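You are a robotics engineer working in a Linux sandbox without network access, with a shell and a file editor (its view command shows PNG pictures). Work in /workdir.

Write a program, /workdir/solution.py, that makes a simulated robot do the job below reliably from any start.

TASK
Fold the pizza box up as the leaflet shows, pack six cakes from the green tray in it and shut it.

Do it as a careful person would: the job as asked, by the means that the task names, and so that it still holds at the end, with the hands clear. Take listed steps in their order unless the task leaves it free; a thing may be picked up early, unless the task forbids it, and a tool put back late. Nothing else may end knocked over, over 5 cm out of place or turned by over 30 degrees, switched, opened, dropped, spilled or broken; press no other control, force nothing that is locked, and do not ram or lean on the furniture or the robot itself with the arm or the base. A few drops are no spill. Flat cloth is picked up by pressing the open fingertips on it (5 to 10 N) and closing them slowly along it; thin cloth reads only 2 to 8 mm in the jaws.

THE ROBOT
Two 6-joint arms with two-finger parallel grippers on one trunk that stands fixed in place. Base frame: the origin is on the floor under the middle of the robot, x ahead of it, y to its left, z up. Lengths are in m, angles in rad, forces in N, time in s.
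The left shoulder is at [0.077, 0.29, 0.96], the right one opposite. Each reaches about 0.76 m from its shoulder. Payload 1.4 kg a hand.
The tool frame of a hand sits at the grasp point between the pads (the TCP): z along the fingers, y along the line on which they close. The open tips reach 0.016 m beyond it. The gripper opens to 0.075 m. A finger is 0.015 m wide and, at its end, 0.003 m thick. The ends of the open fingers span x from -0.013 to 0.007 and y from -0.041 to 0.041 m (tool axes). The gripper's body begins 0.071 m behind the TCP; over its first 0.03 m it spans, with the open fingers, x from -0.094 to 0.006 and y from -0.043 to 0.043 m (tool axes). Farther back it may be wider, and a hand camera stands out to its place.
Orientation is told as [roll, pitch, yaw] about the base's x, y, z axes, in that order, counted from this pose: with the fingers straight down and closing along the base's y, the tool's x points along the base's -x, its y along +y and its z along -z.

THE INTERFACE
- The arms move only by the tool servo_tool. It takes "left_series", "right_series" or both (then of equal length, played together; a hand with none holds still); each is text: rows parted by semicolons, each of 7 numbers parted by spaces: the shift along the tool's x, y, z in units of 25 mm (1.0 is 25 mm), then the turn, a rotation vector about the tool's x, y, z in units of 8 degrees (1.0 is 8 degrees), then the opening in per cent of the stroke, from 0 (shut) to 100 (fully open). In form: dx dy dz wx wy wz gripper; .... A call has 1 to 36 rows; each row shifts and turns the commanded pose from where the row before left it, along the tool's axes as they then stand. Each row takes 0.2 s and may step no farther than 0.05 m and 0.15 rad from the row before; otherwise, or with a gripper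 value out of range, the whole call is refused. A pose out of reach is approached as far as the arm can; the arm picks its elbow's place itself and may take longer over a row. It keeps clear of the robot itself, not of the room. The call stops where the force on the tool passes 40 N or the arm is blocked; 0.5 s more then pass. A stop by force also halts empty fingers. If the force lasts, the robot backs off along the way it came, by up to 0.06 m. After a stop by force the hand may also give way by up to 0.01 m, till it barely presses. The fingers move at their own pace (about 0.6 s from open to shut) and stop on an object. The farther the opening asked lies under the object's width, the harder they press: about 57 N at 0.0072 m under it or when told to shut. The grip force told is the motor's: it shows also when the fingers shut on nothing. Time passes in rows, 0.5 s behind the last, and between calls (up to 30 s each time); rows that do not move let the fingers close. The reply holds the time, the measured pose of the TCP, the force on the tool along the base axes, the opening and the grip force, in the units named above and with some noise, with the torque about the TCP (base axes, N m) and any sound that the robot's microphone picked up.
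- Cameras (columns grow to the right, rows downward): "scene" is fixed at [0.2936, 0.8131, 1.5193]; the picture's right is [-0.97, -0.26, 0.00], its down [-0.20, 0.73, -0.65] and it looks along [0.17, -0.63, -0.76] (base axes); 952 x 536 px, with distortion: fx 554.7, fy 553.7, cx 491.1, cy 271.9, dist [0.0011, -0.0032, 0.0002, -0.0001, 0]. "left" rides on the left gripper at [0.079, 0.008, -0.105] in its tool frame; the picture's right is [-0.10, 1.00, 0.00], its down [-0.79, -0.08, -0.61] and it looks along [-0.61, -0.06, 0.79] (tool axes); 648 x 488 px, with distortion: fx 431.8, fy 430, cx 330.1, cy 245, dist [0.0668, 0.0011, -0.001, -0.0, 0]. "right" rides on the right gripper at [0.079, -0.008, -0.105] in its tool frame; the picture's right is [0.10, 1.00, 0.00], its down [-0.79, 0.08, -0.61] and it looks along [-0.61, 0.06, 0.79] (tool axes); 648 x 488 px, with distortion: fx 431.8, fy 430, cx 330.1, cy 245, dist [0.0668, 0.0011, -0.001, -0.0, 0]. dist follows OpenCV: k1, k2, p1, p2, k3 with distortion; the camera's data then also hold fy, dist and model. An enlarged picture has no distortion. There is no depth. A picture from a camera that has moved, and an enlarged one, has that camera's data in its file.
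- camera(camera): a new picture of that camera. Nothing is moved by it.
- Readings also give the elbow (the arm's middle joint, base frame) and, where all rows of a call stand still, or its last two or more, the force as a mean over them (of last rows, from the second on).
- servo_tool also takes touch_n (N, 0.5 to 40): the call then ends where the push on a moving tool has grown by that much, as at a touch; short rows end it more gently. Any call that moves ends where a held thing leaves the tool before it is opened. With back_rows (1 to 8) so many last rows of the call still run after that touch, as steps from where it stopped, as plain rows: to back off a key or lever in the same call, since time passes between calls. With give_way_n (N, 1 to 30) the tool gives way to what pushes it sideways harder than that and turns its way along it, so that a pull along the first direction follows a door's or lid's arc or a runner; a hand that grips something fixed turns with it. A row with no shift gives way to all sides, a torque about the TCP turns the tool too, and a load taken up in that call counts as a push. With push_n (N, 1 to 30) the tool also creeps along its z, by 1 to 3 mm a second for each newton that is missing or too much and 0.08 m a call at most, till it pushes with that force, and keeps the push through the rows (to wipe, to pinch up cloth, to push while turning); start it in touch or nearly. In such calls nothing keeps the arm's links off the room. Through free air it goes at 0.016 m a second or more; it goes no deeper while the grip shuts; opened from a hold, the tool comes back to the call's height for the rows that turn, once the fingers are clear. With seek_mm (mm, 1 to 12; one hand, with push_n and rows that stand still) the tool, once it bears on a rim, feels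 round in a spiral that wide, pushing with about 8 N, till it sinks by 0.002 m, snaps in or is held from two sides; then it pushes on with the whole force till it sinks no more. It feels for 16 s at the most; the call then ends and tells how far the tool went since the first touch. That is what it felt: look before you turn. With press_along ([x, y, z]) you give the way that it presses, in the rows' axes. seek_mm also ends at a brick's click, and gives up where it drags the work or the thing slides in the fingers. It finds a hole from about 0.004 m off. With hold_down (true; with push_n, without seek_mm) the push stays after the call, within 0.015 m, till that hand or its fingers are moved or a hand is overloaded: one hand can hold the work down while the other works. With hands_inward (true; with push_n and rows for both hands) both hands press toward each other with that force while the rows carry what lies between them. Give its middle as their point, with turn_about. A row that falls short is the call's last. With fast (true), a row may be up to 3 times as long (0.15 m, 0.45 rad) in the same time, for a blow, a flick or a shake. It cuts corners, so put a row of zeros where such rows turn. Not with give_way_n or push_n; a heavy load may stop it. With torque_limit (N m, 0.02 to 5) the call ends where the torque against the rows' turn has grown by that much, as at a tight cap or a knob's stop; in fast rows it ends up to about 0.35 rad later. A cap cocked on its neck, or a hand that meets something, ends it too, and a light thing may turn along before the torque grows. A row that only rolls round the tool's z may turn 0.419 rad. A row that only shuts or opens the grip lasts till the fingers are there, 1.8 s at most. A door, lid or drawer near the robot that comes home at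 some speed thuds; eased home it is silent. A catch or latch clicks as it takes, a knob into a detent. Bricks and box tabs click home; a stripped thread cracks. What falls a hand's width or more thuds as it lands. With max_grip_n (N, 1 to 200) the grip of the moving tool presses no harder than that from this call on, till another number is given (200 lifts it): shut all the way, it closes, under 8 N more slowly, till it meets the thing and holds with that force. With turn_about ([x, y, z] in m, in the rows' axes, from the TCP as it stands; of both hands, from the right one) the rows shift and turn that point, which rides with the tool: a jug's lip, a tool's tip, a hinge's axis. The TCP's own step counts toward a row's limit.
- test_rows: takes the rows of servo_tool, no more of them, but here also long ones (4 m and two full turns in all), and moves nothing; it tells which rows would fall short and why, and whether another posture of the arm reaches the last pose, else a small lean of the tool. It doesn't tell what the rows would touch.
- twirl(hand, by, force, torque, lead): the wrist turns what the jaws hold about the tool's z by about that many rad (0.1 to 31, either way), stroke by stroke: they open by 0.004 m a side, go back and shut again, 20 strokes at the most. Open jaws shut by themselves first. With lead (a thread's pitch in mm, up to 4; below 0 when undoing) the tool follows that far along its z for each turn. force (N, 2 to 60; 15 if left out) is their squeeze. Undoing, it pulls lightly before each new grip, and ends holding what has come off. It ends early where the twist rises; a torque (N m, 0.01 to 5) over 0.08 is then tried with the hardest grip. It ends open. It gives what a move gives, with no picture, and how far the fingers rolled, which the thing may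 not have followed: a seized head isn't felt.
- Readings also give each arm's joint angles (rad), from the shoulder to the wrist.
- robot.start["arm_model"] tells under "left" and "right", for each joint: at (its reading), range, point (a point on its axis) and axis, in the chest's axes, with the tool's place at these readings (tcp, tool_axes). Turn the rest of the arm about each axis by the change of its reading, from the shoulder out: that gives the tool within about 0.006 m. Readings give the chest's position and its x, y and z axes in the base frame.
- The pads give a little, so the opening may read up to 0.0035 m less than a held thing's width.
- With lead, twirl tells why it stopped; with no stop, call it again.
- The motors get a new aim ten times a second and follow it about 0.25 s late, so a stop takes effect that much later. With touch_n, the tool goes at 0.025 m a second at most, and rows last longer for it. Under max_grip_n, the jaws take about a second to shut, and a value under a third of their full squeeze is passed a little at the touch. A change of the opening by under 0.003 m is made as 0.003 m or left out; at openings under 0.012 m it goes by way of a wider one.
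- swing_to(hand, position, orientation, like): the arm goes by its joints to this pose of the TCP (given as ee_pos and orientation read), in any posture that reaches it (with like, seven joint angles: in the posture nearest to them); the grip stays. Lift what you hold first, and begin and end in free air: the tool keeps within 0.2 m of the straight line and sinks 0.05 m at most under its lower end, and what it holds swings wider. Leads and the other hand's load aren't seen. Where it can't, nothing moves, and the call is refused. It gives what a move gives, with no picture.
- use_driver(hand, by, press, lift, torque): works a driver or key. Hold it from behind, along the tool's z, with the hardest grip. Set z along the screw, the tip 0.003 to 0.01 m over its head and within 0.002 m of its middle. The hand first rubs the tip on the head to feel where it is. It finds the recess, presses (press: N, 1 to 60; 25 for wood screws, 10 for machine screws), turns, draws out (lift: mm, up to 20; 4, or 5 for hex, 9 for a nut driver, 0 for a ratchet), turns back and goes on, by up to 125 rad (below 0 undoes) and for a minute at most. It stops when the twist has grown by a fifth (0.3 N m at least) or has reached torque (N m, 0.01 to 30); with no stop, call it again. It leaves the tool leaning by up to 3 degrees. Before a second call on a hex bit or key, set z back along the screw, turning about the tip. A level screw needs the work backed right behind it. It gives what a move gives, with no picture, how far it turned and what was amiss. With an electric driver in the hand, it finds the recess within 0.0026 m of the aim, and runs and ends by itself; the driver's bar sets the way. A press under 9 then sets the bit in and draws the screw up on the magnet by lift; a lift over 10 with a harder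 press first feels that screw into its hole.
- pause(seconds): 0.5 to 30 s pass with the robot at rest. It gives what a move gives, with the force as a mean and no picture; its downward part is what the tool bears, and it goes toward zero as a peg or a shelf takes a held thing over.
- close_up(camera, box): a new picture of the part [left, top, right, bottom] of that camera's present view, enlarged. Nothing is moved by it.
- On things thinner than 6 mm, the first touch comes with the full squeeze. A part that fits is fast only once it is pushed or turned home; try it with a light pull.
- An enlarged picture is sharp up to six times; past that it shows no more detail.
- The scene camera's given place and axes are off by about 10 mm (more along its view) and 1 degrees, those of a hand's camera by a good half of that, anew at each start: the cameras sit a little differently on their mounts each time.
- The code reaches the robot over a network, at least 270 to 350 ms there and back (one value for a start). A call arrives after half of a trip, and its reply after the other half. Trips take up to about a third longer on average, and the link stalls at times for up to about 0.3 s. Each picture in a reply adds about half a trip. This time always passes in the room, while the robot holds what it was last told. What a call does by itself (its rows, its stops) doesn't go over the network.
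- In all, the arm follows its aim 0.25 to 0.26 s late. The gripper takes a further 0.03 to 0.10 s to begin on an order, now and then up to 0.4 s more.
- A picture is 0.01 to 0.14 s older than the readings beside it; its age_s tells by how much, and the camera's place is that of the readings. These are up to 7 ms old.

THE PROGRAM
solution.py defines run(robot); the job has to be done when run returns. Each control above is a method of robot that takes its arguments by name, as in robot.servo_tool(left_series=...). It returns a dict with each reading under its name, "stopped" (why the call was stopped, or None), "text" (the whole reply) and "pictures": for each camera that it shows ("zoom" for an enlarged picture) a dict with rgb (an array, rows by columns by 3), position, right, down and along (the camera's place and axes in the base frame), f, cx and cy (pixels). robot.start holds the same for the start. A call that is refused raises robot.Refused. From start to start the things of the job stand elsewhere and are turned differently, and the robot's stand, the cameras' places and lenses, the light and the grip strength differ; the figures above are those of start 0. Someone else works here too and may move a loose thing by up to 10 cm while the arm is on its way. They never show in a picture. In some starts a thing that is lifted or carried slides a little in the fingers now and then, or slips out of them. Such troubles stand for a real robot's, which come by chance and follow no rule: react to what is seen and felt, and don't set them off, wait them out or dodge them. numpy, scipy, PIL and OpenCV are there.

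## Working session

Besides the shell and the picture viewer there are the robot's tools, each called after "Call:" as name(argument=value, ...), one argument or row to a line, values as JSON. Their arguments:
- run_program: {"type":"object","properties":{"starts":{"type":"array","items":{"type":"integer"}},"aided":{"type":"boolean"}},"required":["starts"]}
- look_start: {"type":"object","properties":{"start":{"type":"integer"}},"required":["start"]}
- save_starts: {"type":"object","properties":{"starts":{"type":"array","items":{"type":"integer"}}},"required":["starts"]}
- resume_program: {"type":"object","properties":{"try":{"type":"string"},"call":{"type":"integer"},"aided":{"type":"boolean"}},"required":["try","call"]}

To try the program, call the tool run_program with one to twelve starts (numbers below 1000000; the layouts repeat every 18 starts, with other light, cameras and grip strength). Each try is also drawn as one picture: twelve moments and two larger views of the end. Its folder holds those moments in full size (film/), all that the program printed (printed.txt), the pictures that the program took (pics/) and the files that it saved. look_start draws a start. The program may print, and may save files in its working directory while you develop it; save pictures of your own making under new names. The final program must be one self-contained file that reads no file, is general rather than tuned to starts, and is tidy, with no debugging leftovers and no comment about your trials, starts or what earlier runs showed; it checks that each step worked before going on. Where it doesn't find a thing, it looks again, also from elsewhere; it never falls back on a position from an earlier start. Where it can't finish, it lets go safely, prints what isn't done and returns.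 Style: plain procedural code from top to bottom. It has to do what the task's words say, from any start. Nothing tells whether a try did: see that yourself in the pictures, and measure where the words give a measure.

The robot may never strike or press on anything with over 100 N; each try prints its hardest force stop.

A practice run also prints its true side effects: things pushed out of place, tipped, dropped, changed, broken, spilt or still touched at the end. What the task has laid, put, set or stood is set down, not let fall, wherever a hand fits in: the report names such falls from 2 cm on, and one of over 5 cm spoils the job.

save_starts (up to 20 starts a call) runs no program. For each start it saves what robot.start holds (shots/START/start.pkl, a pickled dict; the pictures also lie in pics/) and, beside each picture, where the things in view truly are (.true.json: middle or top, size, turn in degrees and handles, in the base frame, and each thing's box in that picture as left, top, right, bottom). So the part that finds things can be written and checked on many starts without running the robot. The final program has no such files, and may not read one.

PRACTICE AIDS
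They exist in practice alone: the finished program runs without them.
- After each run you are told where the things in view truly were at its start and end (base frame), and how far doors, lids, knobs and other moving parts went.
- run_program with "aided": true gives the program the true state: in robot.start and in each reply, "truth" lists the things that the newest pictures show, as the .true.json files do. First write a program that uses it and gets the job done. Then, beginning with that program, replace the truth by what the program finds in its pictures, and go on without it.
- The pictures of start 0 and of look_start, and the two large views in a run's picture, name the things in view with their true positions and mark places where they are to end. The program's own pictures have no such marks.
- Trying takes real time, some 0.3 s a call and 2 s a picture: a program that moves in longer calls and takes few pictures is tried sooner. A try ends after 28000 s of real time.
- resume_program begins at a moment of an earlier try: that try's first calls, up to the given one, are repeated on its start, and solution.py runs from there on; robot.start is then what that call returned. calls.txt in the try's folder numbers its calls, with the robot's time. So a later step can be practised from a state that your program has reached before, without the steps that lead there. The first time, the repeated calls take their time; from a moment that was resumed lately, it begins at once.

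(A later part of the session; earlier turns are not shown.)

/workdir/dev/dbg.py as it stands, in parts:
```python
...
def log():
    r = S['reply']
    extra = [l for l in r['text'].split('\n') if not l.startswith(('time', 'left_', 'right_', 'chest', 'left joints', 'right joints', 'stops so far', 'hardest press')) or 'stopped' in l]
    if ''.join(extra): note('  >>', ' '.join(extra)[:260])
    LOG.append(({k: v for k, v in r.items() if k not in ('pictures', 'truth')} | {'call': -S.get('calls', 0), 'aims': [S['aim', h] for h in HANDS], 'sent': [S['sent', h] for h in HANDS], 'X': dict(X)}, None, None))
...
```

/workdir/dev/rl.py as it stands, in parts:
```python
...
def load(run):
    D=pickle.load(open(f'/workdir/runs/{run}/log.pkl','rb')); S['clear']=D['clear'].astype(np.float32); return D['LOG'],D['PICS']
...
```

View /tmp/a.png

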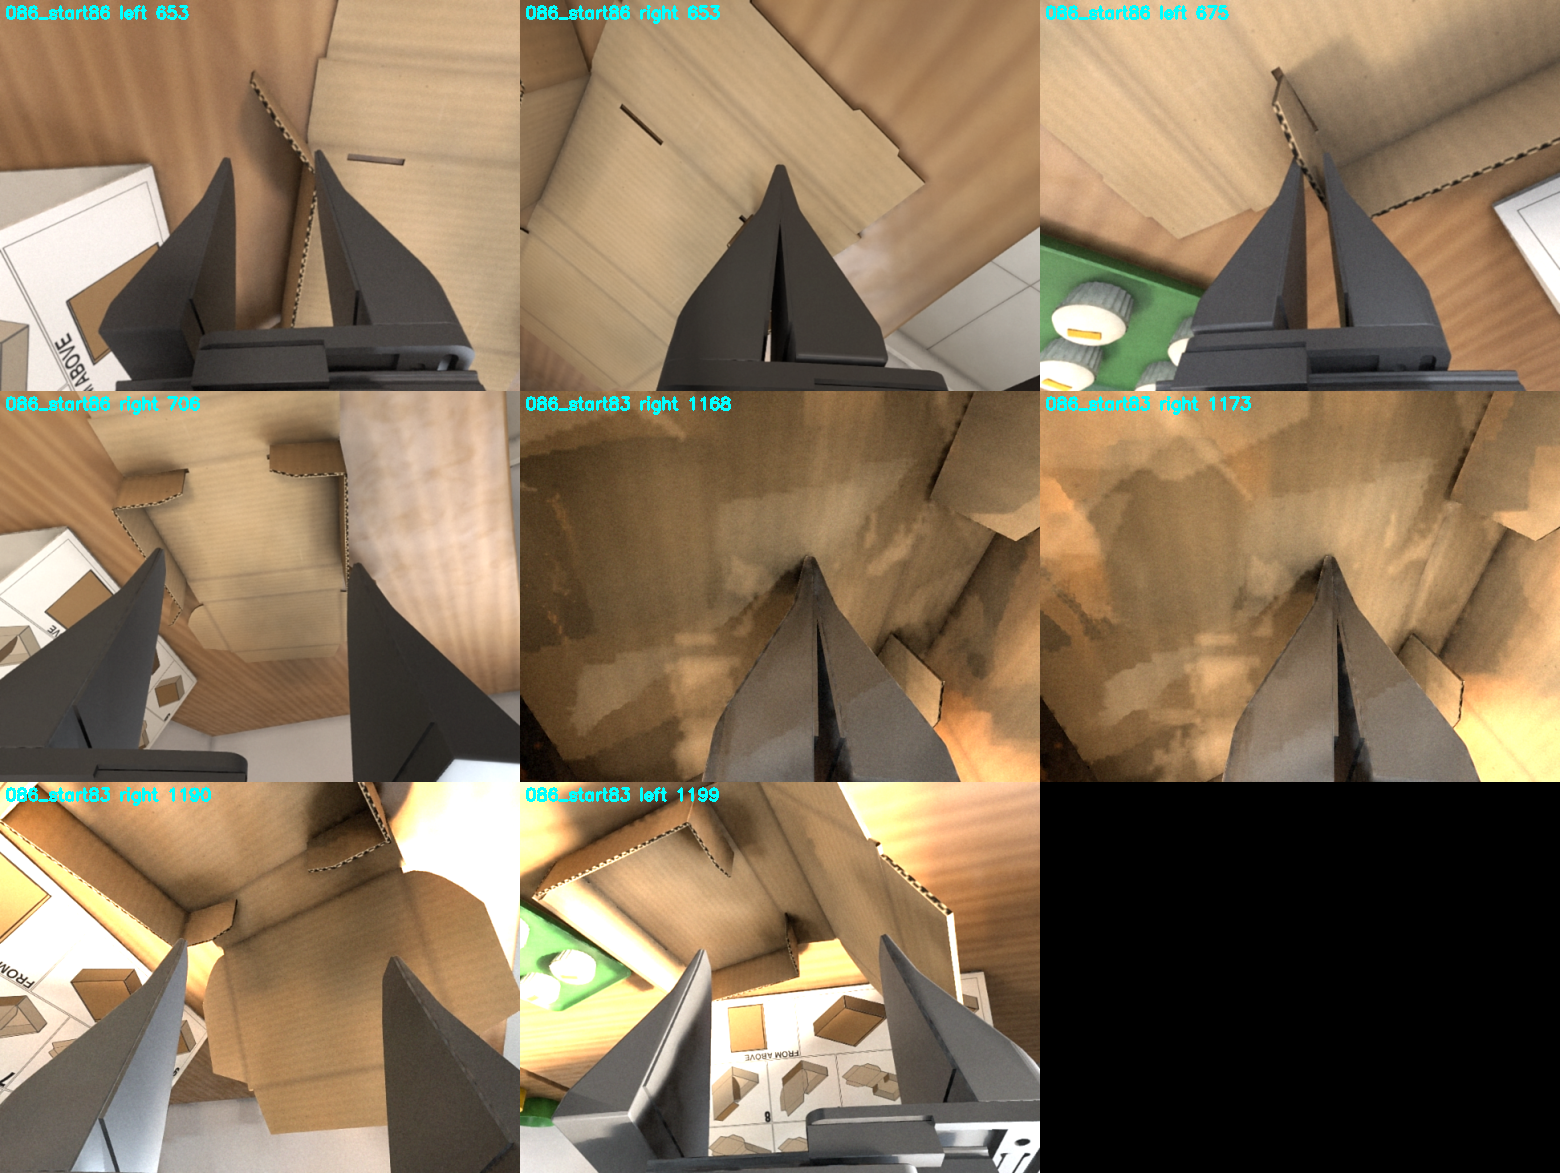

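```bash
cd /workdir; python3 - <<'E'
import pickle,glob,re
for run in sorted(glob.glob('runs/0[6-8]*')):
    try: L=pickle.load(open(run+'/log.pkl','rb'))['LOG']
    except Exception: continue
    last=None; st=''
    for r,a,b in L:
        if 'stage' in r: st=r['stage']; last=r; continue
        t=r['text']
        if last and ('out of reach' in t or (r['stopped'] and 'left the tool' not in r['stopped'])):
            x=[l for l in t.split('\n') if 'out of reach' in l or 'stopped' in l or 'back' in l]
            print(run[5:],st[:22],'dt%.1f'%(r['time']-last['time']),[round(float(sum(f*f for f in last[h+'_wrist_force'])**.5)) for h in ('left','right')],[round(float(sum(f*f for f in r[h+'_wrist_force'])**.5)) for h in ('left','right')],re.sub(r'approached as far as the arm can|\(the readings are from after the stop\)|; the commanded pose is now the measured one|the force on the tool passed its|\(1 is at the shoulder\)','',' / '.join(x))[:150])
        last=r
E
grep -h "seen.*FE" runs/08[236]*/dbg.txt | grep -oE "[NF]FE [0-9]{2,3}/[0-9]+" | sort | awk '{print $2}' | sort -n | tr '\n' ' '
```

```text
060_start3  dt3.8 [2, 21] [1, 2] stopped in row 12 (left hand):  limit at 40 N 
065_start3  dt3.5 [6, 20] [7, 22] left hand out of reach, : row 12 (row 12: joint 4 at its end ; short by 0.002 m and 0.052 rad)
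065_start3  dt4.3 [7, 22] [6, 21] left hand out of reach, : row 14 (row 14: joint 4 at its end ; short by 0.007 m and 0.052 rad)
065_start3  dt1.6 [6, 21] [2, 20] left hand out of reach, : row 1 (row 1: joint 4 at its end ; short by 0.004 m and 0.07 rad)
074_start13 folding the near side dt2.8 [2, 6] [2, 3] right hand out of reach, : row 2 (row 2: the arm would meet the robot's body; short by 0.011 m and 0.0 rad)
074_start13 folding the near side dt1.0 [2, 3] [3, 1] right hand out of reach, : row 1 (row 1: the arm would meet the robot's body; short by 0.024 m and 0.052 rad)
074_start13 folding the near side dt1.1 [3, 1] [3, 1] right hand out of reach, : row 1 (row 1: the arm would meet the robot's body; short by 0.017 m and 0.017 rad)
074_start13 folding the near side dt1.0 [3, 1] [2, 2] right hand out of reach, : row 1 (row 1: the arm would meet the robot's body; short by 0.05 m and 0.087 rad)
074_start13 folding the near side dt5.1 [2, 1] [3, 0] right hand out of reach, : row 21 (row 21: the arm would meet the robot's body; short by 0.006 m and 0.017 rad)
074_start13 folding the near side dt2.5 [2, 3] [1, 2] right hand out of reach, : row 1 (row 1: the arm would meet the robot's body; short by 0.009 m and 0.0 rad)
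074_start13 folding the near side dt1.1 [1, 2] [1, 1] right hand out of reach, : row 1 (row 1: the arm would meet the robot's body; short by 0.044 m and 0.035 rad)
074_start13 folding the near side dt1.1 [1, 1] [1, 1] right hand out of reach, : row 1 (row 1: the arm would meet the robot's body; short by 0.017 m and 0.017 rad)
074_start13 folding the near side dt1.0 [1, 1] [1, 1] right hand out of reach, : row 1 (row 1: the arm would meet the robot's body; short by 0.05 m and 0.105 rad)
074_start13 folding the near side dt4.1 [2, 1] [1, 3] left hand out of reach, : row 16 (row 16: the arm would meet the robot's body; short by 0.009 m and 0.052 rad)
074_start13 folding the near side dt1.1 [1, 3] [1, 2] left hand out of reach, : row 1 (row 1: the arm would meet the robot's body; short by 0.03 m and 0.105 rad)
074_start13 folding the near side dt3.9 [1, 3] [1, 1] left hand out of reach, : row 15 (row 15: the arm would meet the robot's body; short by 0.005 m and 0.017 rad)
074_start13 folding the near side dt1.1 [1, 1] [1, 2] left hand out of reach, : row 1 (row 1: the arm would meet the robot's body; short by 0.027 m and 0.14 rad)
074_start13 folding the near side dt1.4 [1, 1] [1, 1] left hand out of reach, : row 2 (row 2: joint 4 at its end ; short by 0.014 m and 0.0 rad)
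074_start13 folding the near side dt1.0 [1, 1] [1, 1] left hand out of reach, : row 1 (row 1: joint 4 at its end ; short by 0.029 m and 0.017 rad)
074_start13 folding the near side dt4.0 [1, 2] [0, 1] left hand out of reach, : row 15 (row 15: the arm would meet the robot's body; short by 0.003 m and 0.017 rad)
074_start13 folding the near side dt1.0 [0, 1] [1, 1] left hand out of reach, : row 1 (row 1: the arm would meet the robot's body; short by 0.029 m and 0.14 rad)
074_start13 folding the near side dt1.2 [1, 2] [2, 2] left hand out of reach, : row 2 (row 2: joint 4 at its end ; short by 0.01 m and 0.0 rad)
074_start13 folding the near side dt1.1 [2, 2] [2, 2] left hand out of reach, : row 1 (row 1: joint 4 at its end ; short by 0.029 m and 0.017 rad)
074_start13 folding the near side dt1.1 [2, 2] [1, 3] left hand out of reach, : row 1 (row 1: joint 4 at its end ; short by 0.02 m and 0.017 rad)
074_start13 folding the near side dt1.0 [1, 3] [1, 1] left hand out of reach, : row 1 (row 1: joint 4 at its end ; short by 0.04 m and 0.017 rad)
074_start6 folding the far back e dt2.8 [2, 7] [2, 7] left hand out of reach, : row 5 (row 5: the arm would meet the other arm; short by 0.009 m and 0.052 rad)
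074_start6 folding the near wing dt4.9 [1, 6] [2, 6] left hand out of reach, : row 16 (row 16: the arm would meet the robot's body; short by 0.004 m and 0.14 rad)
074_start6 folding the near wing dt1.0 [2, 6] [1, 6] left hand out of reach, : row 1 (row 1: the arm would meet the robot's body; short by 0.005 m and 0.07 rad)
074_start6 folding the near wing dt1.7 [1, 6] [1, 6] left hand out of reach, : row 1 (row 1: the arm would meet the robot's body; short by 0.017 m and 0.052 rad)
074_start6 folding the near wing dt1.0 [1, 6] [2, 6] left hand out of reach, : row 1 (row 1: the arm would meet the robot's body; short by 0.033 m and 0.07 rad)
074_start6 folding the near wing dt1.1 [2, 6] [1, 7] left hand out of reach, : row 1 (row 1: the arm would meet the robot's body; short by 0.028 m and 0.017 rad)
074_start6 folding the near wing dt1.0 [1, 7] [1, 7] left hand out of reach, : row 1 (row 1: the arm would meet the robot's body; short by 0.05 m and 0.052 rad)
074_start6 folding the near wing dt1.5 [1, 7] [1, 6] left hand out of reach, : row 1 (row 1: the arm would meet the robot's body; short by 0.025 m and 0.035 rad)
074_start6 folding the near wing dt4.8 [2, 8] [2, 8] left hand out of reach, : row 16 (row 16: the arm would meet the robot's body; short by 0.003 m and 0.14 rad)
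074_start6 folding the lid flap dt1.4 [1, 2] [1, 1] right hand out of reach, : row 3 (row 3: the arm would meet the robot's body; short by 0.024 m and 0.0 rad)
074_start6 folding the lid flap dt1.0 [1, 1] [2, 2] right hand out of reach, : row 1 (row 1: the arm would meet the robot's body; short by 0.029 m and 0.017 rad)
076_start0 folding the near side dt2.7 [2, 2] [1, 3] right hand out of reach, : row 9 (row 9: the arm would meet the other arm; short by 0.006 m and 0.087 rad)
076_start0 folding the near side dt1.0 [1, 3] [1, 3] right hand out of reach, : row 1 (row 1: the arm would meet the other arm; short by 0.012 m and 0.14 rad)
076_start0 folding the far side dt5.0 [20, 8] [20, 7] right hand out of reach, : row 21 (row 21: the arm would meet the other arm; short by 0.005 m and 0.017 rad)
076_start0 folding the far side dt1.1 [20, 7] [21, 6] right hand out of reach, : row 1 (row 1: the arm would meet the other arm; short by 0.039 m and 0.052 rad)
076_start0 folding the far side dt1.0 [21, 6] [20, 6] right hand out of reach, : row 1 (row 1: the arm would meet the other arm; short by 0.031 m and 0.07 rad)
076_start0 folding the far wing dt2.9 [1, 7] [1, 5] right hand out of reach, : row 9 (row 9: joint 4 at its end ; short by 0.012 m and 0.017 rad)
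076_start1 folding the far side dt1.7 [2, 4] [2, 4] left hand out of reach, : row 4 (row 4: the arm would meet the other arm; short by 0.018 m and 0.017 rad)
076_start13 folding the far front  dt2.2 [5, 20] [1, 20] left hand out of reach, : row 1 (row 1: the arm can't take that pose from this posture; short by 0.0 m and 0.052 rad)
076_start9 rolling over the front dt2.0 [4, 4] [2, 1] right hand out of reach, : row 5 (row 5: the arm would meet the other arm; short by 0.013 m and 0.087 rad)
076_start9 rolling over the front dt1.9 [3, 2] [1, 1] right hand out of reach, : row 5 (row 5: the arm would meet the other arm; short by 0.006 m and 0.035 rad)
077_start0 folding the far front  dt15.5 [6, 14] [4, 3] stopped in row 7 (right hand):  limit at 40 N  (forearm on the other arm)
077_start0 folding the far front  dt1.4 [2, 3] [4, 2] right hand out of reach, : row 2 (row 2: the arm would meet the other arm; short by 0.01 m and 0.0 rad)
077_start0 folding the far front  dt1.1 [4, 2] [1, 2] right hand out of reach, : row 1 (row 1: the arm would meet the other arm; short by 0.046 m and 0.052 rad)
077_start1 folding the far front  dt1.1 [2, 19] [6, 20] left hand out of reach, : row 1 (row 1: joint 6 at its end ; short by 0.016 m and 0.035 rad)
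077_start1 folding the far front  dt1.1 [6, 20] [4, 19] left hand out of reach, : row 1 (row 1: joint 6 at its end ; short by 0.009 m and 0.052 rad)
077_start1 folding the far front  dt2.5 [4, 19] [4, 2] stopped in row 9 (right hand):  limit at 40 N 
077_start1 folding the front wall dt3.7 [4, 12] [2, 0] stopped in row 12 (right hand): the arm was blocked
077_start14 folding the far side dt1.9 [2, 14] [1, 1] stopped in row 3 (right hand): the arm was blocked (hand on something outside)
077_start14 folding the far side dt2.9 [1, 2] [1, 1] stopped in row 8 (right hand): the arm was blocked (hand on something outside)
077_start14 folding the far side dt2.9 [1, 3] [1, 1] stopped in row 8 (right hand): the arm was blocked (hand on something outside)
077_start14 folding the far side dt2.9 [2, 1] [1, 0] stopped in row 8 (right hand): the arm was blocked (hand on something outside)
077_start15 folding the far side dt1.2 [21, 4] [21, 7] right hand out of reach, : row 1 (row 1: the arm would meet the other arm; short by 0.004 m and 0.017 rad)
077_start15 rolling over the front dt2.3 [23, 2] [1, 2] stopped in row 7 (right hand):  limit at 40 N 
077_start17 folding the far front  dt7.2 [1, 1] [2, 2] left hand out of reach, : row 20 (row 20: joint 6 at its end ; short by 0.012 m and 0.105 rad)
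077_start17 folding the far front  dt1.0 [2, 2] [1, 2] left hand out of reach, : row 1 (row 1: joint 6 at its end ; short by 0.016 m and 0.105 rad)
077_start17 folding the far front  dt1.0 [1, 22] [2, 22] left hand out of reach, : row 1 (row 1: joint 6 at its end ; short by 0.02 m and 0.052 rad)
077_start17 folding the far front  dt1.1 [2, 22] [2, 21] left hand out of reach, : row 1 (row 1: joint 6 at its end ; short by 0.038 m and 0.105 rad)
077_start17 folding the far front  dt1.1 [2, 21] [1, 21] left hand out of reach, : row 1 (row 1: joint 6 at its end ; short by 0.031 m and 0.017 rad)
077_start17 folding the far front  dt1.2 [1, 21] [3, 22] left hand out of reach, : row 1 (row 1: joint 6 at its end ; short by 0.047 m and 0.087 rad)
077_start17 folding the far front  dt1.6 [3, 22] [1, 20] left hand out of reach, : row 1 (row 1: joint 6 at its end ; short by 0.031 m and 0.052 rad)
077_start17 folding the far front  dt1.0 [1, 20] [2, 21] left hand out of reach, : row 1 (row 1: joint 6 at its end ; short by 0.046 m and 0.087 rad)
077_start3 folding the far front  dt1.1 [1, 20] [2, 19] left hand out of reach, : row 1 (row 1: joint 6 at its end ; short by 0.01 m and 0.017 rad)
077_start3 folding the far front  dt1.1 [2, 19] [2, 20] left hand out of reach, : row 1 (row 1: joint 6 at its end ; short by 0.024 m and 0.017 rad)
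077_start3 folding the far front  dt1.5 [2, 20] [6, 20] left hand out of reach, : row 1 (row 1: joint 6 at its end ; short by 0.022 m and 0.035 rad)
077_start3 folding the far front  dt1.1 [6, 20] [9, 20] left hand out of reach, : row 1 (row 1: joint 6 at its end ; short by 0.018 m and 0.035 rad)
077_start8 bring [390. 285.  17.] dt5.0 [9, 8] [1, 1] stopped in row 18 (right hand): the arm was blocked (hand on something outside)
077_start8 folding the near front dt8.6 [2, 14] [1, 1] stopped in row 36 (right hand): the arm was blocked
077_start8 folding the front wall dt3.8 [5, 14] [1, 1] stopped in row 12 (right hand): the arm was blocked
077_start8 rolling over the front dt2.3 [7, 1] [6, 2] right hand out of reach, : row 6 (row 6: the arm would meet the other arm; short by 0.013 m and 0.087 rad)
077_start8 rolling over the front dt1.2 [6, 2] [6, 1] right hand out of reach, : row 1 (row 1: the arm would meet the other arm; short by 0.029 m and 0.14 rad)
077_start8 rolling over the front dt1.9 [6, 1] [5, 2] right hand out of reach, : row 1 (row 1: the arm would meet the other arm; short by 0.027 m and 0.035 rad)
077_start8 folding the far back e dt1.3 [2, 5] [2, 2] left hand out of reach, : row 2 (row 2: joint 4 at its end ; short by 0.021 m and 0.035 rad)
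077_start8 raising the lid dt5.4 [0, 17] [1, 1] stopped in row 17 (right hand): the arm was blocked
077_start8 raising the lid dt14.8 [5, 17] [1, 1] stopped in row 9 (right hand): the arm was blocked
077_start9 folding the far front  dt1.1 [3, 7] [4, 2] left hand out of reach, : row 1 (row 1: joint 4 at its end ; short by 0.009 m and 0.0 rad)
077_start9 rolling over the front dt2.2 [21, 1] [2, 1] stopped in row 6 (right hand):  limit at 40 N 
078_start0 folding the lid flap dt8.8 [2, 12] [2, 12] left hand out of reach, : row 13 (row 13: the arm would meet the robot's body; short by 0.012 m and 0.035 rad)
078_start0 folding the lid flap dt1.1 [2, 12] [2, 12] left hand out of reach, : row 1 (row 1: the arm would meet the robot's body; short by 0.013 m and 0.052 rad)
078_start0 folding the lid flap dt4.4 [2, 0] [1, 1] right hand out of reach, : row 17 (row 17: joint 4 at its end ; short by 0.007 m and 0.035 rad)
078_start1 folding the far front  dt1.8 [5, 22] [4, 21] left hand out of reach, : row 3 (row 3: joint 4 at its end ; short by 0.011 m and 0.0 rad)
078_start1 rolling over the front dt1.7 [21, 3] [2, 1] stopped in row 5 (left hand):  limit at 40 N 
078_start14 folding the far side dt2.5 [2, 13] [1, 1] stopped in row 6 (right hand): the arm was blocked (hand on something outside)
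078_start14 folding the far side dt1.9 [1, 1] [1, 2] stopped in row 3 (right hand): the arm was blocked (hand on something outside)
078_start14 folding the far side dt2.9 [0, 3] [1, 1] stopped in row 8 (right hand): the arm was blocked (hand on something outside)
078_start14 folding the far side dt1.9 [1, 1] [1, 1] stopped in row 3 (right hand): the arm was blocked (hand on something outside)
078_start14 folding the far side dt3.1 [0, 2] [1, 2] stopped in row 8 (right hand): the arm was blocked (hand on something outside)
078_start14 folding the far side dt2.0 [1, 2] [1, 1] stopped in row 3 (right hand): the arm was blocked (hand on something outside)
078_start14 folding the far side dt2.9 [1, 2] [1, 1] stopped in row 8 (right hand): the arm was blocked (hand on something outside)
078_start14 folding the far side dt1.9 [1, 1] [0, 1] stopped in row 3 (right hand): the arm was blocked (hand on something outside)
078_start17 rolling over the front dt3.1 [1, 2] [1, 2] right hand out of reach, : row 11 (row 11: the arm can't take that pose from this posture; short by 0.007 m and 0.14 rad)
078_start17 rolling over the front dt2.7 [8, 8] [1, 1] stopped in row 6 (right hand): the arm was blocked (hand on something outside)
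078_start17 rolling over the front dt2.5 [9, 11] [0, 1] stopped in row 6 (right hand): the arm was blocked (hand on something outside)
078_start17 rolling over the front dt1.3 [25, 18] [9, 9] right hand out of reach, : row 2 (row 2: the arm would meet the robot's body; short by 0.012 m and 0.017 rad)
078_start17 rolling over the front dt1.0 [9, 9] [7, 9] right hand out of reach, : row 1 (row 1: the arm would meet the robot's body; short by 0.049 m and 0.035 rad)
078_start3 rolling over the front dt3.9 [2, 2] [1, 2] right hand out of reach, : row 15 (row 15: the arm can't take that pose from this posture; short by 0.01 m and 0.14 rad)
078_start3 rolling over the front dt3.8 [1, 1] [1, 1] right hand out of reach, : row 14 (row 14: joint 4 at its end ; short by 0.006 m and 0.07 rad)
< truncated lines 103-194 >
...short by 0.008 m and 0.157 rad)
082_start48 folding the far front  dt1.3 [1, 22] [8, 24] left hand out of reach, : row 2 (row 2: joint 4 at its end ; short by 0.007 m and 0.0 rad)
082_start48 folding the far front  dt1.1 [1, 7] [2, 1] left hand out of reach, : row 1 (row 1: joint 4 at its end ; short by 0.017 m and 0.0 rad)
082_start48 folding the far front  dt1.2 [2, 1] [3, 1] left hand out of reach, : row 2 (row 2: joint 4 at its end ; short by 0.028 m and 0.052 rad)
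082_start48 raising the lid dt12.9 [5, 29] [2, 1] stopped in row 3 (right hand): the arm was blocked
082_start51 rolling over the front dt1.5 [20, 1] [2, 3] right hand out of reach, : row 3 (row 3: the arm would meet the robot's body; short by 0.01 m and 0.0 rad)
082_start51 rolling over the front dt1.5 [24, 10] [4, 6] right hand out of reach, : row 3 (row 3: the arm would meet the robot's body; short by 0.006 m and 0.0 rad)
082_start51 rolling over the front dt3.5 [1, 2] [2, 5] right hand out of reach, : row 13 (row 13: the arm can't take that pose from this posture; short by 0.014 m and 0.07 rad)
082_start52 raising the lid dt14.5 [5, 21] [1, 1] stopped in row 9 (right hand): the arm was blocked
082_start52 folding the lid flap dt4.7 [1, 2] [1, 3] right hand out of reach, : row 19 (row 19: the arm would meet the other arm; short by 0.004 m and 0.052 rad)
082_start52 folding the lid flap dt1.0 [1, 3] [2, 5] right hand out of reach, : row 1 (row 1: the arm would meet the other arm; short by 0.012 m and 0.087 rad)
082_start52 folding the lid flap dt1.0 [2, 5] [1, 2] right hand out of reach, : row 1 (row 1: the arm would meet the other arm; short by 0.019 m and 0.14 rad)
082_start52 folding the lid flap dt1.2 [1, 11] [1, 9] right hand out of reach, : row 2 (row 2: the arm would meet the other arm; short by 0.01 m and 0.017 rad)
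082_start52 folding the lid flap dt1.0 [1, 1] [1, 1] right hand out of reach, : row 1 (row 1: the arm would meet the other arm; short by 0.027 m and 0.0 rad)
082_start52 folding the lid flap dt1.0 [1, 1] [1, 1] right hand out of reach, : row 1 (row 1: the arm would meet the other arm; short by 0.037 m and 0.017 rad)
082_start52 folding the lid flap dt1.1 [1, 1] [1, 1] right hand out of reach, : row 1 (row 1: the arm would meet the other arm; short by 0.05 m and 0.017 rad)
082_start53 folding the near side dt1.0 [1, 1] [2, 4] right hand out of reach, : row 1 (row 1: the arm would meet the other arm; short by 0.029 m and 0.07 rad)
082_start53 folding the near side dt1.1 [2, 4] [2, 3] right hand out of reach, : row 1 (row 1: the arm would meet the other arm; short by 0.031 m and 0.07 rad)
082_start53 folding the near side dt1.1 [2, 3] [2, 3] right hand out of reach, : row 1 (row 1: the arm would meet the other arm; short by 0.03 m and 0.07 rad)
082_start53 rolling over the front dt2.3 [5, 2] [2, 1] right hand out of reach, : row 7 (row 7: the arm would meet the other arm; short by 0.015 m and 0.087 rad)
082_start53 rolling over the front dt1.1 [2, 1] [2, 2] right hand out of reach, : row 1 (row 1: the arm would meet the other arm; short by 0.025 m and 0.105 rad)
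082_start53 rolling over the front dt1.0 [2, 2] [2, 2] right hand out of reach, : row 1 (row 1: the arm would meet the other arm; short by 0.028 m and 0.14 rad)
082_start53 raising the lid dt4.8 [1, 24] [1, 2] stopped in row 17 (right hand): the arm was blocked
082_start53 raising the lid dt13.1 [10, 21] [3, 3] stopped in row 4 (right hand): the arm was blocked
083_start55 folding the lid flap dt1.2 [0, 2] [1, 5] right hand out of reach, : row 1 (row 1: the arm would meet the other arm; short by 0.022 m and 0.017 rad)
083_start55 folding the lid flap dt1.2 [1, 5] [1, 2] right hand out of reach, : row 1 (row 1: the arm would meet the other arm; short by 0.032 m and 0.017 rad)
083_start55 folding the lid flap dt1.1 [1, 2] [1, 1] right hand out of reach, : row 1 (row 1: the arm would meet the other arm; short by 0.048 m and 0.035 rad)
083_start55 folding the lid flap dt1.6 [1, 1] [2, 3] right hand out of reach, : row 1 (row 1: the arm would meet the other arm; short by 0.033 m and 0.105 rad)
083_start55 folding the lid flap dt1.1 [2, 3] [1, 3] right hand out of reach, : row 1 (row 1: the arm would meet the other arm; short by 0.029 m and 0.105 rad)
083_start55 folding the lid flap dt1.1 [1, 3] [1, 1] right hand out of reach, : row 1 (row 1: the arm would meet the other arm; short by 0.037 m and 0.14 rad)
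083_start55 folding the lid flap dt1.9 [1, 1] [1, 1] right hand out of reach, : row 1 (row 1: the arm would meet the other arm; short by 0.033 m and 0.017 rad)
083_start59 folding the far side dt2.3 [3, 2] [1, 1] stopped in row 8 (right hand):  limit at 40 N 
083_start62 folding the near side dt3.0 [1, 5] [1, 7] right hand out of reach, : row 10 (row 10: the arm would meet the other arm; short by 0.03 m and 0.052 rad)
083_start62 folding the near side dt1.1 [1, 7] [0, 5] right hand out of reach, : row 1 (row 1: the arm would meet the other arm; short by 0.03 m and 0.052 rad)
083_start62 folding the near side dt1.1 [0, 5] [1, 4] right hand out of reach, : row 1 (row 1: the arm would meet the other arm; short by 0.027 m and 0.035 rad)
086_start105 the lid flap is not fo dt1.1 [1, 8] [2, 6] right hand out of reach, : row 1 (row 1: joint 4, 6 at its end ; short by 0.008 m and 0.017 rad)
086_start105 the lid flap is not fo dt1.1 [2, 6] [2, 2] right hand out of reach, : row 1 (row 1: joint 4, 6 at its end ; short by 0.023 m and 0.087 rad)
086_start105 the lid flap is not fo dt1.0 [2, 2] [2, 3] right hand out of reach, : row 1 (row 1: joint 4, 6 at its end ; short by 0.043 m and 0.105 rad)
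086_start105 the lid flap is not fo dt1.8 [2, 3] [1, 3] right hand out of reach, : row 2 (row 2: joint 4 at its end ; short by 0.005 m and 0.052 rad)
086_start105 the lid flap is not fo dt3.5 [1, 3] [2, 7] right hand out of reach, : row 13 (row 13: joint 4 at its end ; short by 0.009 m and 0.105 rad)
086_start75 the lid flap is not fo dt2.4 [1, 3] [1, 4] right hand out of reach, : row 8 (row 8: the arm would meet the other arm; short by 0.009 m and 0.052 rad)
086_start75 the lid flap is not fo dt1.0 [1, 4] [1, 4] right hand out of reach, : row 1 (row 1: the arm would meet the other arm; short by 0.016 m and 0.087 rad)
086_start75 the lid flap is not fo dt1.0 [1, 4] [1, 4] right hand out of reach, : row 1 (row 1: the arm would meet the other arm; short by 0.023 m and 0.14 rad)
086_start75 the lid flap is not fo dt1.0 [1, 4] [1, 3] right hand out of reach, : row 1 (row 1: the arm would meet the other arm; short by 0.019 m and 0.087 rad)
086_start75 the lid flap is not fo dt1.0 [1, 3] [2, 3] right hand out of reach, : row 1 (row 1: the arm would meet the other arm; short by 0.02 m and 0.087 rad)
086_start75 the lid flap is not fo dt1.0 [2, 3] [1, 3] right hand out of reach, : row 1 (row 1: the arm would meet the other arm; short by 0.027 m and 0.14 rad)
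086_start75 the lid flap is not fo dt1.0 [1, 3] [1, 3] right hand out of reach, : row 1 (row 1: the arm would meet the other arm; short by 0.016 m and 0.087 rad)
086_start75 the lid flap is not fo dt1.5 [1, 3] [1, 2] right hand out of reach, : row 1 (row 1: the arm would meet the other arm; short by 0.015 m and 0.087 rad)
086_start75 the lid flap is not fo dt1.0 [1, 2] [1, 3] right hand out of reach, : row 1 (row 1: the arm would meet the other arm; short by 0.023 m and 0.14 rad)
086_start75 the lid flap is not fo dt1.0 [1, 3] [1, 3] right hand out of reach, : row 1 (row 1: the arm would meet the other arm; short by 0.031 m and 0.017 rad)
086_start75 the lid flap is not fo dt1.0 [1, 3] [2, 1] right hand out of reach, : row 1 (row 1: the arm would meet the other arm; short by 0.031 m and 0.017 rad)
086_start75 the lid flap is not fo dt1.0 [2, 1] [1, 2] right hand out of reach, : row 1 (row 1: the arm would meet the other arm; short by 0.047 m and 0.017 rad)
086_start75 2 of the cakes are not dt1.0 [2, 1] [2, 2] left hand out of reach, : row 1 (row 1: joint 4 at its end ; short by 0.006 m and 0.017 rad)
086_start75 2 of the cakes are not dt1.0 [2, 2] [3, 2] left hand out of reach, : row 1 (row 1: joint 4 at its end ; short by 0.025 m and 0.035 rad)
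086_start75 2 of the cakes are not dt1.0 [3, 2] [2, 2] left hand out of reach, : row 1 (row 1: joint 4 at its end ; short by 0.045 m and 0.052 rad)
086_start75 2 of the cakes are not dt1.0 [2, 2] [3, 2] left hand out of reach, : row 1 (row 1: joint 4 at its end ; short by 0.009 m and 0.017 rad)
086_start75 2 of the cakes are not dt1.2 [3, 2] [4, 1] left hand out of reach, : row 1 (row 1: joint 4 at its end ; short by 0.016 m and 0.017 rad)
086_start75 2 of the cakes are not dt1.2 [4, 1] [3, 1] left hand out of reach, : row 1 (row 1: joint 4 at its end ; short by 0.018 m and 0.017 rad)
086_start75 2 of the cakes are not dt1.1 [1, 1] [1, 3] left hand out of reach, : row 1 (row 1: joint 4 at its end ; short by 0.02 m and 0.035 rad)
086_start75 2 of the cakes are not dt1.0 [1, 3] [1, 2] left hand out of reach, : row 1 (row 1: joint 4 at its end ; short by 0.027 m and 0.035 rad)
086_start75 2 of the cakes are not dt1.0 [1, 2] [2, 2] left hand out of reach, : row 1 (row 1: joint 4 at its end ; short by 0.046 m and 0.035 rad)
086_start75 2 of the cakes are not dt1.2 [2, 2] [3, 2] left hand out of reach, : row 1 (row 1: joint 4 at its end ; short by 0.008 m and 0.017 rad)
086_start75 2 of the cakes are not dt1.1 [3, 2] [2, 1] left hand out of reach, : row 1 (row 1: joint 4 at its end ; short by 0.012 m and 0.035 rad)
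086_start75 2 of the cakes are not dt1.0 [2, 1] [2, 2] left hand out of reach, : row 1 (row 1: joint 4 at its end ; short by 0.012 m and 0.052 rad)
086_start78 the front wall is not  dt1.2 [8, 18] [1, 1] stopped in row 1 (left hand):  limit at 40 N 
086_start78 1 of the cakes are not dt1.0 [1, 1] [2, 3] left hand out of reach, : row 1 (row 1: joint 4 at its end ; short by 0.007 m and 0.017 rad)
086_start78 1 of the cakes are not dt1.0 [2, 3] [5, 1] left hand out of reach, : row 1 (row 1: joint 4 at its end ; short by 0.02 m and 0.087 rad)
086_start78 1 of the cakes are not dt1.0 [5, 1] [0, 1] left hand out of reach, : row 1 (row 1: joint 4 at its end ; short by 0.049 m and 0.105 rad)
086_start78 1 of the cakes are not dt1.4 [0, 1] [2, 2] left hand out of reach, : row 3 (row 3: joint 4 at its end ; short by 0.016 m and 0.105 rad)
086_start78 1 of the cakes are not dt1.0 [2, 2] [2, 2] left hand out of reach, : row 1 (row 1: joint 4, 5 at its end ; short by 0.011 m and 0.07 rad)
086_start78 1 of the cakes are not dt1.0 [2, 2] [2, 1] left hand out of reach, : row 1 (row 1: joint 5 at its end ; short by 0.002 m and 0.14 rad)
086_start78 1 of the cakes are not dt1.1 [2, 1] [1, 2] left hand out of reach, : row 1 (row 1: joint 4, 5 at its end ; short by 0.032 m and 0.07 rad)
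086_start78 1 of the cakes are not dt1.0 [1, 2] [0, 2] left hand out of reach, : row 1 (row 1: joint 4, 5 at its end ; short by 0.04 m and 0.087 rad)
086_start78 1 of the cakes are not dt1.0 [0, 2] [1, 1] left hand out of reach, : row 1 (row 1: joint 4, 5 at its end ; short by 0.05 m and 0.087 rad)
086_start78 1 of the cakes are not dt1.0 [1, 1] [2, 3] left hand out of reach, : row 1 (row 1: joint 5 at its end ; short by 0.012 m and 0.087 rad)
086_start78 1 of the cakes are not dt1.0 [2, 3] [2, 1] left hand out of reach, : row 1 (row 1: joint 5 at its end ; short by 0.013 m and 0.087 rad)
086_start78 1 of the cakes are not dt1.0 [2, 1] [2, 1] left hand out of reach, : row 1 (row 1: joint 5 at its end ; short by 0.008 m and 0.14 rad)
086_start78 1 of the cakes are not dt1.6 [2, 1] [2, 1] left hand out of reach, : row 2 (row 2: joint 4, 5 at its end ; short by 0.009 m and 0.052 rad)
086_start80 the near side is not f dt2.9 [2, 3] [2, 7] right hand out of reach, : row 10 (row 10: the arm would meet the other arm; short by 0.029 m and 0.07 rad)
086_start80 the near side is not f dt1.0 [2, 7] [1, 3] right hand out of reach, : row 1 (row 1: the arm would meet the other arm; short by 0.025 m and 0.052 rad)
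086_start80 the near side is not f dt1.1 [1, 3] [2, 4] right hand out of reach, : row 1 (row 1: the arm would meet the other arm; short by 0.028 m and 0.052 rad)
086_start83 the lid is not raised dt3.7 [1, 17] [1, 1] stopped in row 13 (right hand):  limit at 40 N 
086_start86 the far side is not fo dt2.2 [4, 2] [3, 1] stopped in row 7 (left hand):  limit at 40 N 
086_start86 the far front ear is n dt1.6 [5, 23] [11, 24] left hand out of reach, : row 1 (row 1: joint 6 at its end ; short by 0.025 m and 0.035 rad)
086_start86 the far front ear is n dt1.0 [11, 24] [10, 22] left hand out of reach, : row 1 (row 1: joint 6 at its end ; short by 0.009 m and 0.07 rad)
086_start86 the far front ear is n dt1.1 [10, 22] [11, 23] left hand out of reach, : row 1 (row 1: joint 6 at its end ; short by 0.008 m and 0.07 rad)
086_start86 the far front ear is n dt1.0 [11, 23] [14, 23] left hand out of reach, : row 1 (row 1: joint 6 at its end ; short by 0.008 m and 0.052 rad)
086_start88 the lid flap is not fo dt4.5 [1, 2] [2, 3] right hand out of reach, : row 18 (row 18: the arm would meet the other arm; short by 0.005 m and 0.052 rad)
086_start88 the lid flap is not fo dt1.1 [2, 3] [1, 3] right hand out of reach, : row 1 (row 1: the arm would meet the other arm; short by 0.01 m and 0.07 rad)
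086_start88 the lid flap is not fo dt1.0 [1, 3] [1, 2] right hand out of reach, : row 1 (row 1: the arm would meet the other arm; short by 0.018 m and 0.14 rad)
086_start88 the lid flap is not fo dt1.0 [1, 12] [3, 12] right hand out of reach, : row 1 (row 1: the arm would meet the other arm; short by 0.008 m and 0.017 rad)
086_start88 the lid flap is not fo dt1.6 [3, 12] [1, 5] right hand out of reach, : row 1 (row 1: the arm would meet the other arm; short by 0.009 m and 0.052 rad)
086_start88 the lid flap is not fo dt1.0 [1, 5] [1, 4] right hand out of reach, : row 1 (row 1: the arm would meet the other arm; short by 0.027 m and 0.087 rad)
086_start88 the lid flap is not fo dt1.1 [1, 4] [1, 5] right hand out of reach, : row 1 (row 1: the arm would meet the other arm; short by 0.039 m and 0.017 rad)
086_start88 the lid flap is not fo dt1.1 [1, 5] [1, 4] right hand out of reach, : row 1 (row 1: the arm would meet the other arm; short by 0.039 m and 0.017 rad)
086_start88 the lid flap is not fo dt1.1 [1, 4] [0, 5] right hand out of reach, : row 1 (row 1: the arm would meet the other arm; short by 0.051 m and 0.0 rad)
63/60 77/77 77/77 78/78 78/78 78/79 78/79 78/80 79/79 79/79 79/80 79/80 80/79 80/80 80/80 80/80 80/80 80/81 81/80 81/80 81/81 81/81 81/81 81/82 81/82 82/82 82/82 82/83 82/83 82/83 82/83 83/82 83/82 83/83 83/83 83/83 83/83 83/83 83/83 83/83 83/83 83/83 83/83 83/83 83/83 83/83 83/83 83/84 83/84 83/84 83/84 83/84 84/83 84/83 84/83 84/83 84/83 84/83 84/83 84/83 84/84 84/84 84/84 84/84 85/83 86/83 87/82 87/82 88/82 88/83 88/83 88/83 88/83 90/69 90/73 90/78 90/79 90/80 90/80 90/83 90/83 90/83 90/83 93/55 93/55 93/55 93/55 93/69 93/70 93/94 97/94 
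```

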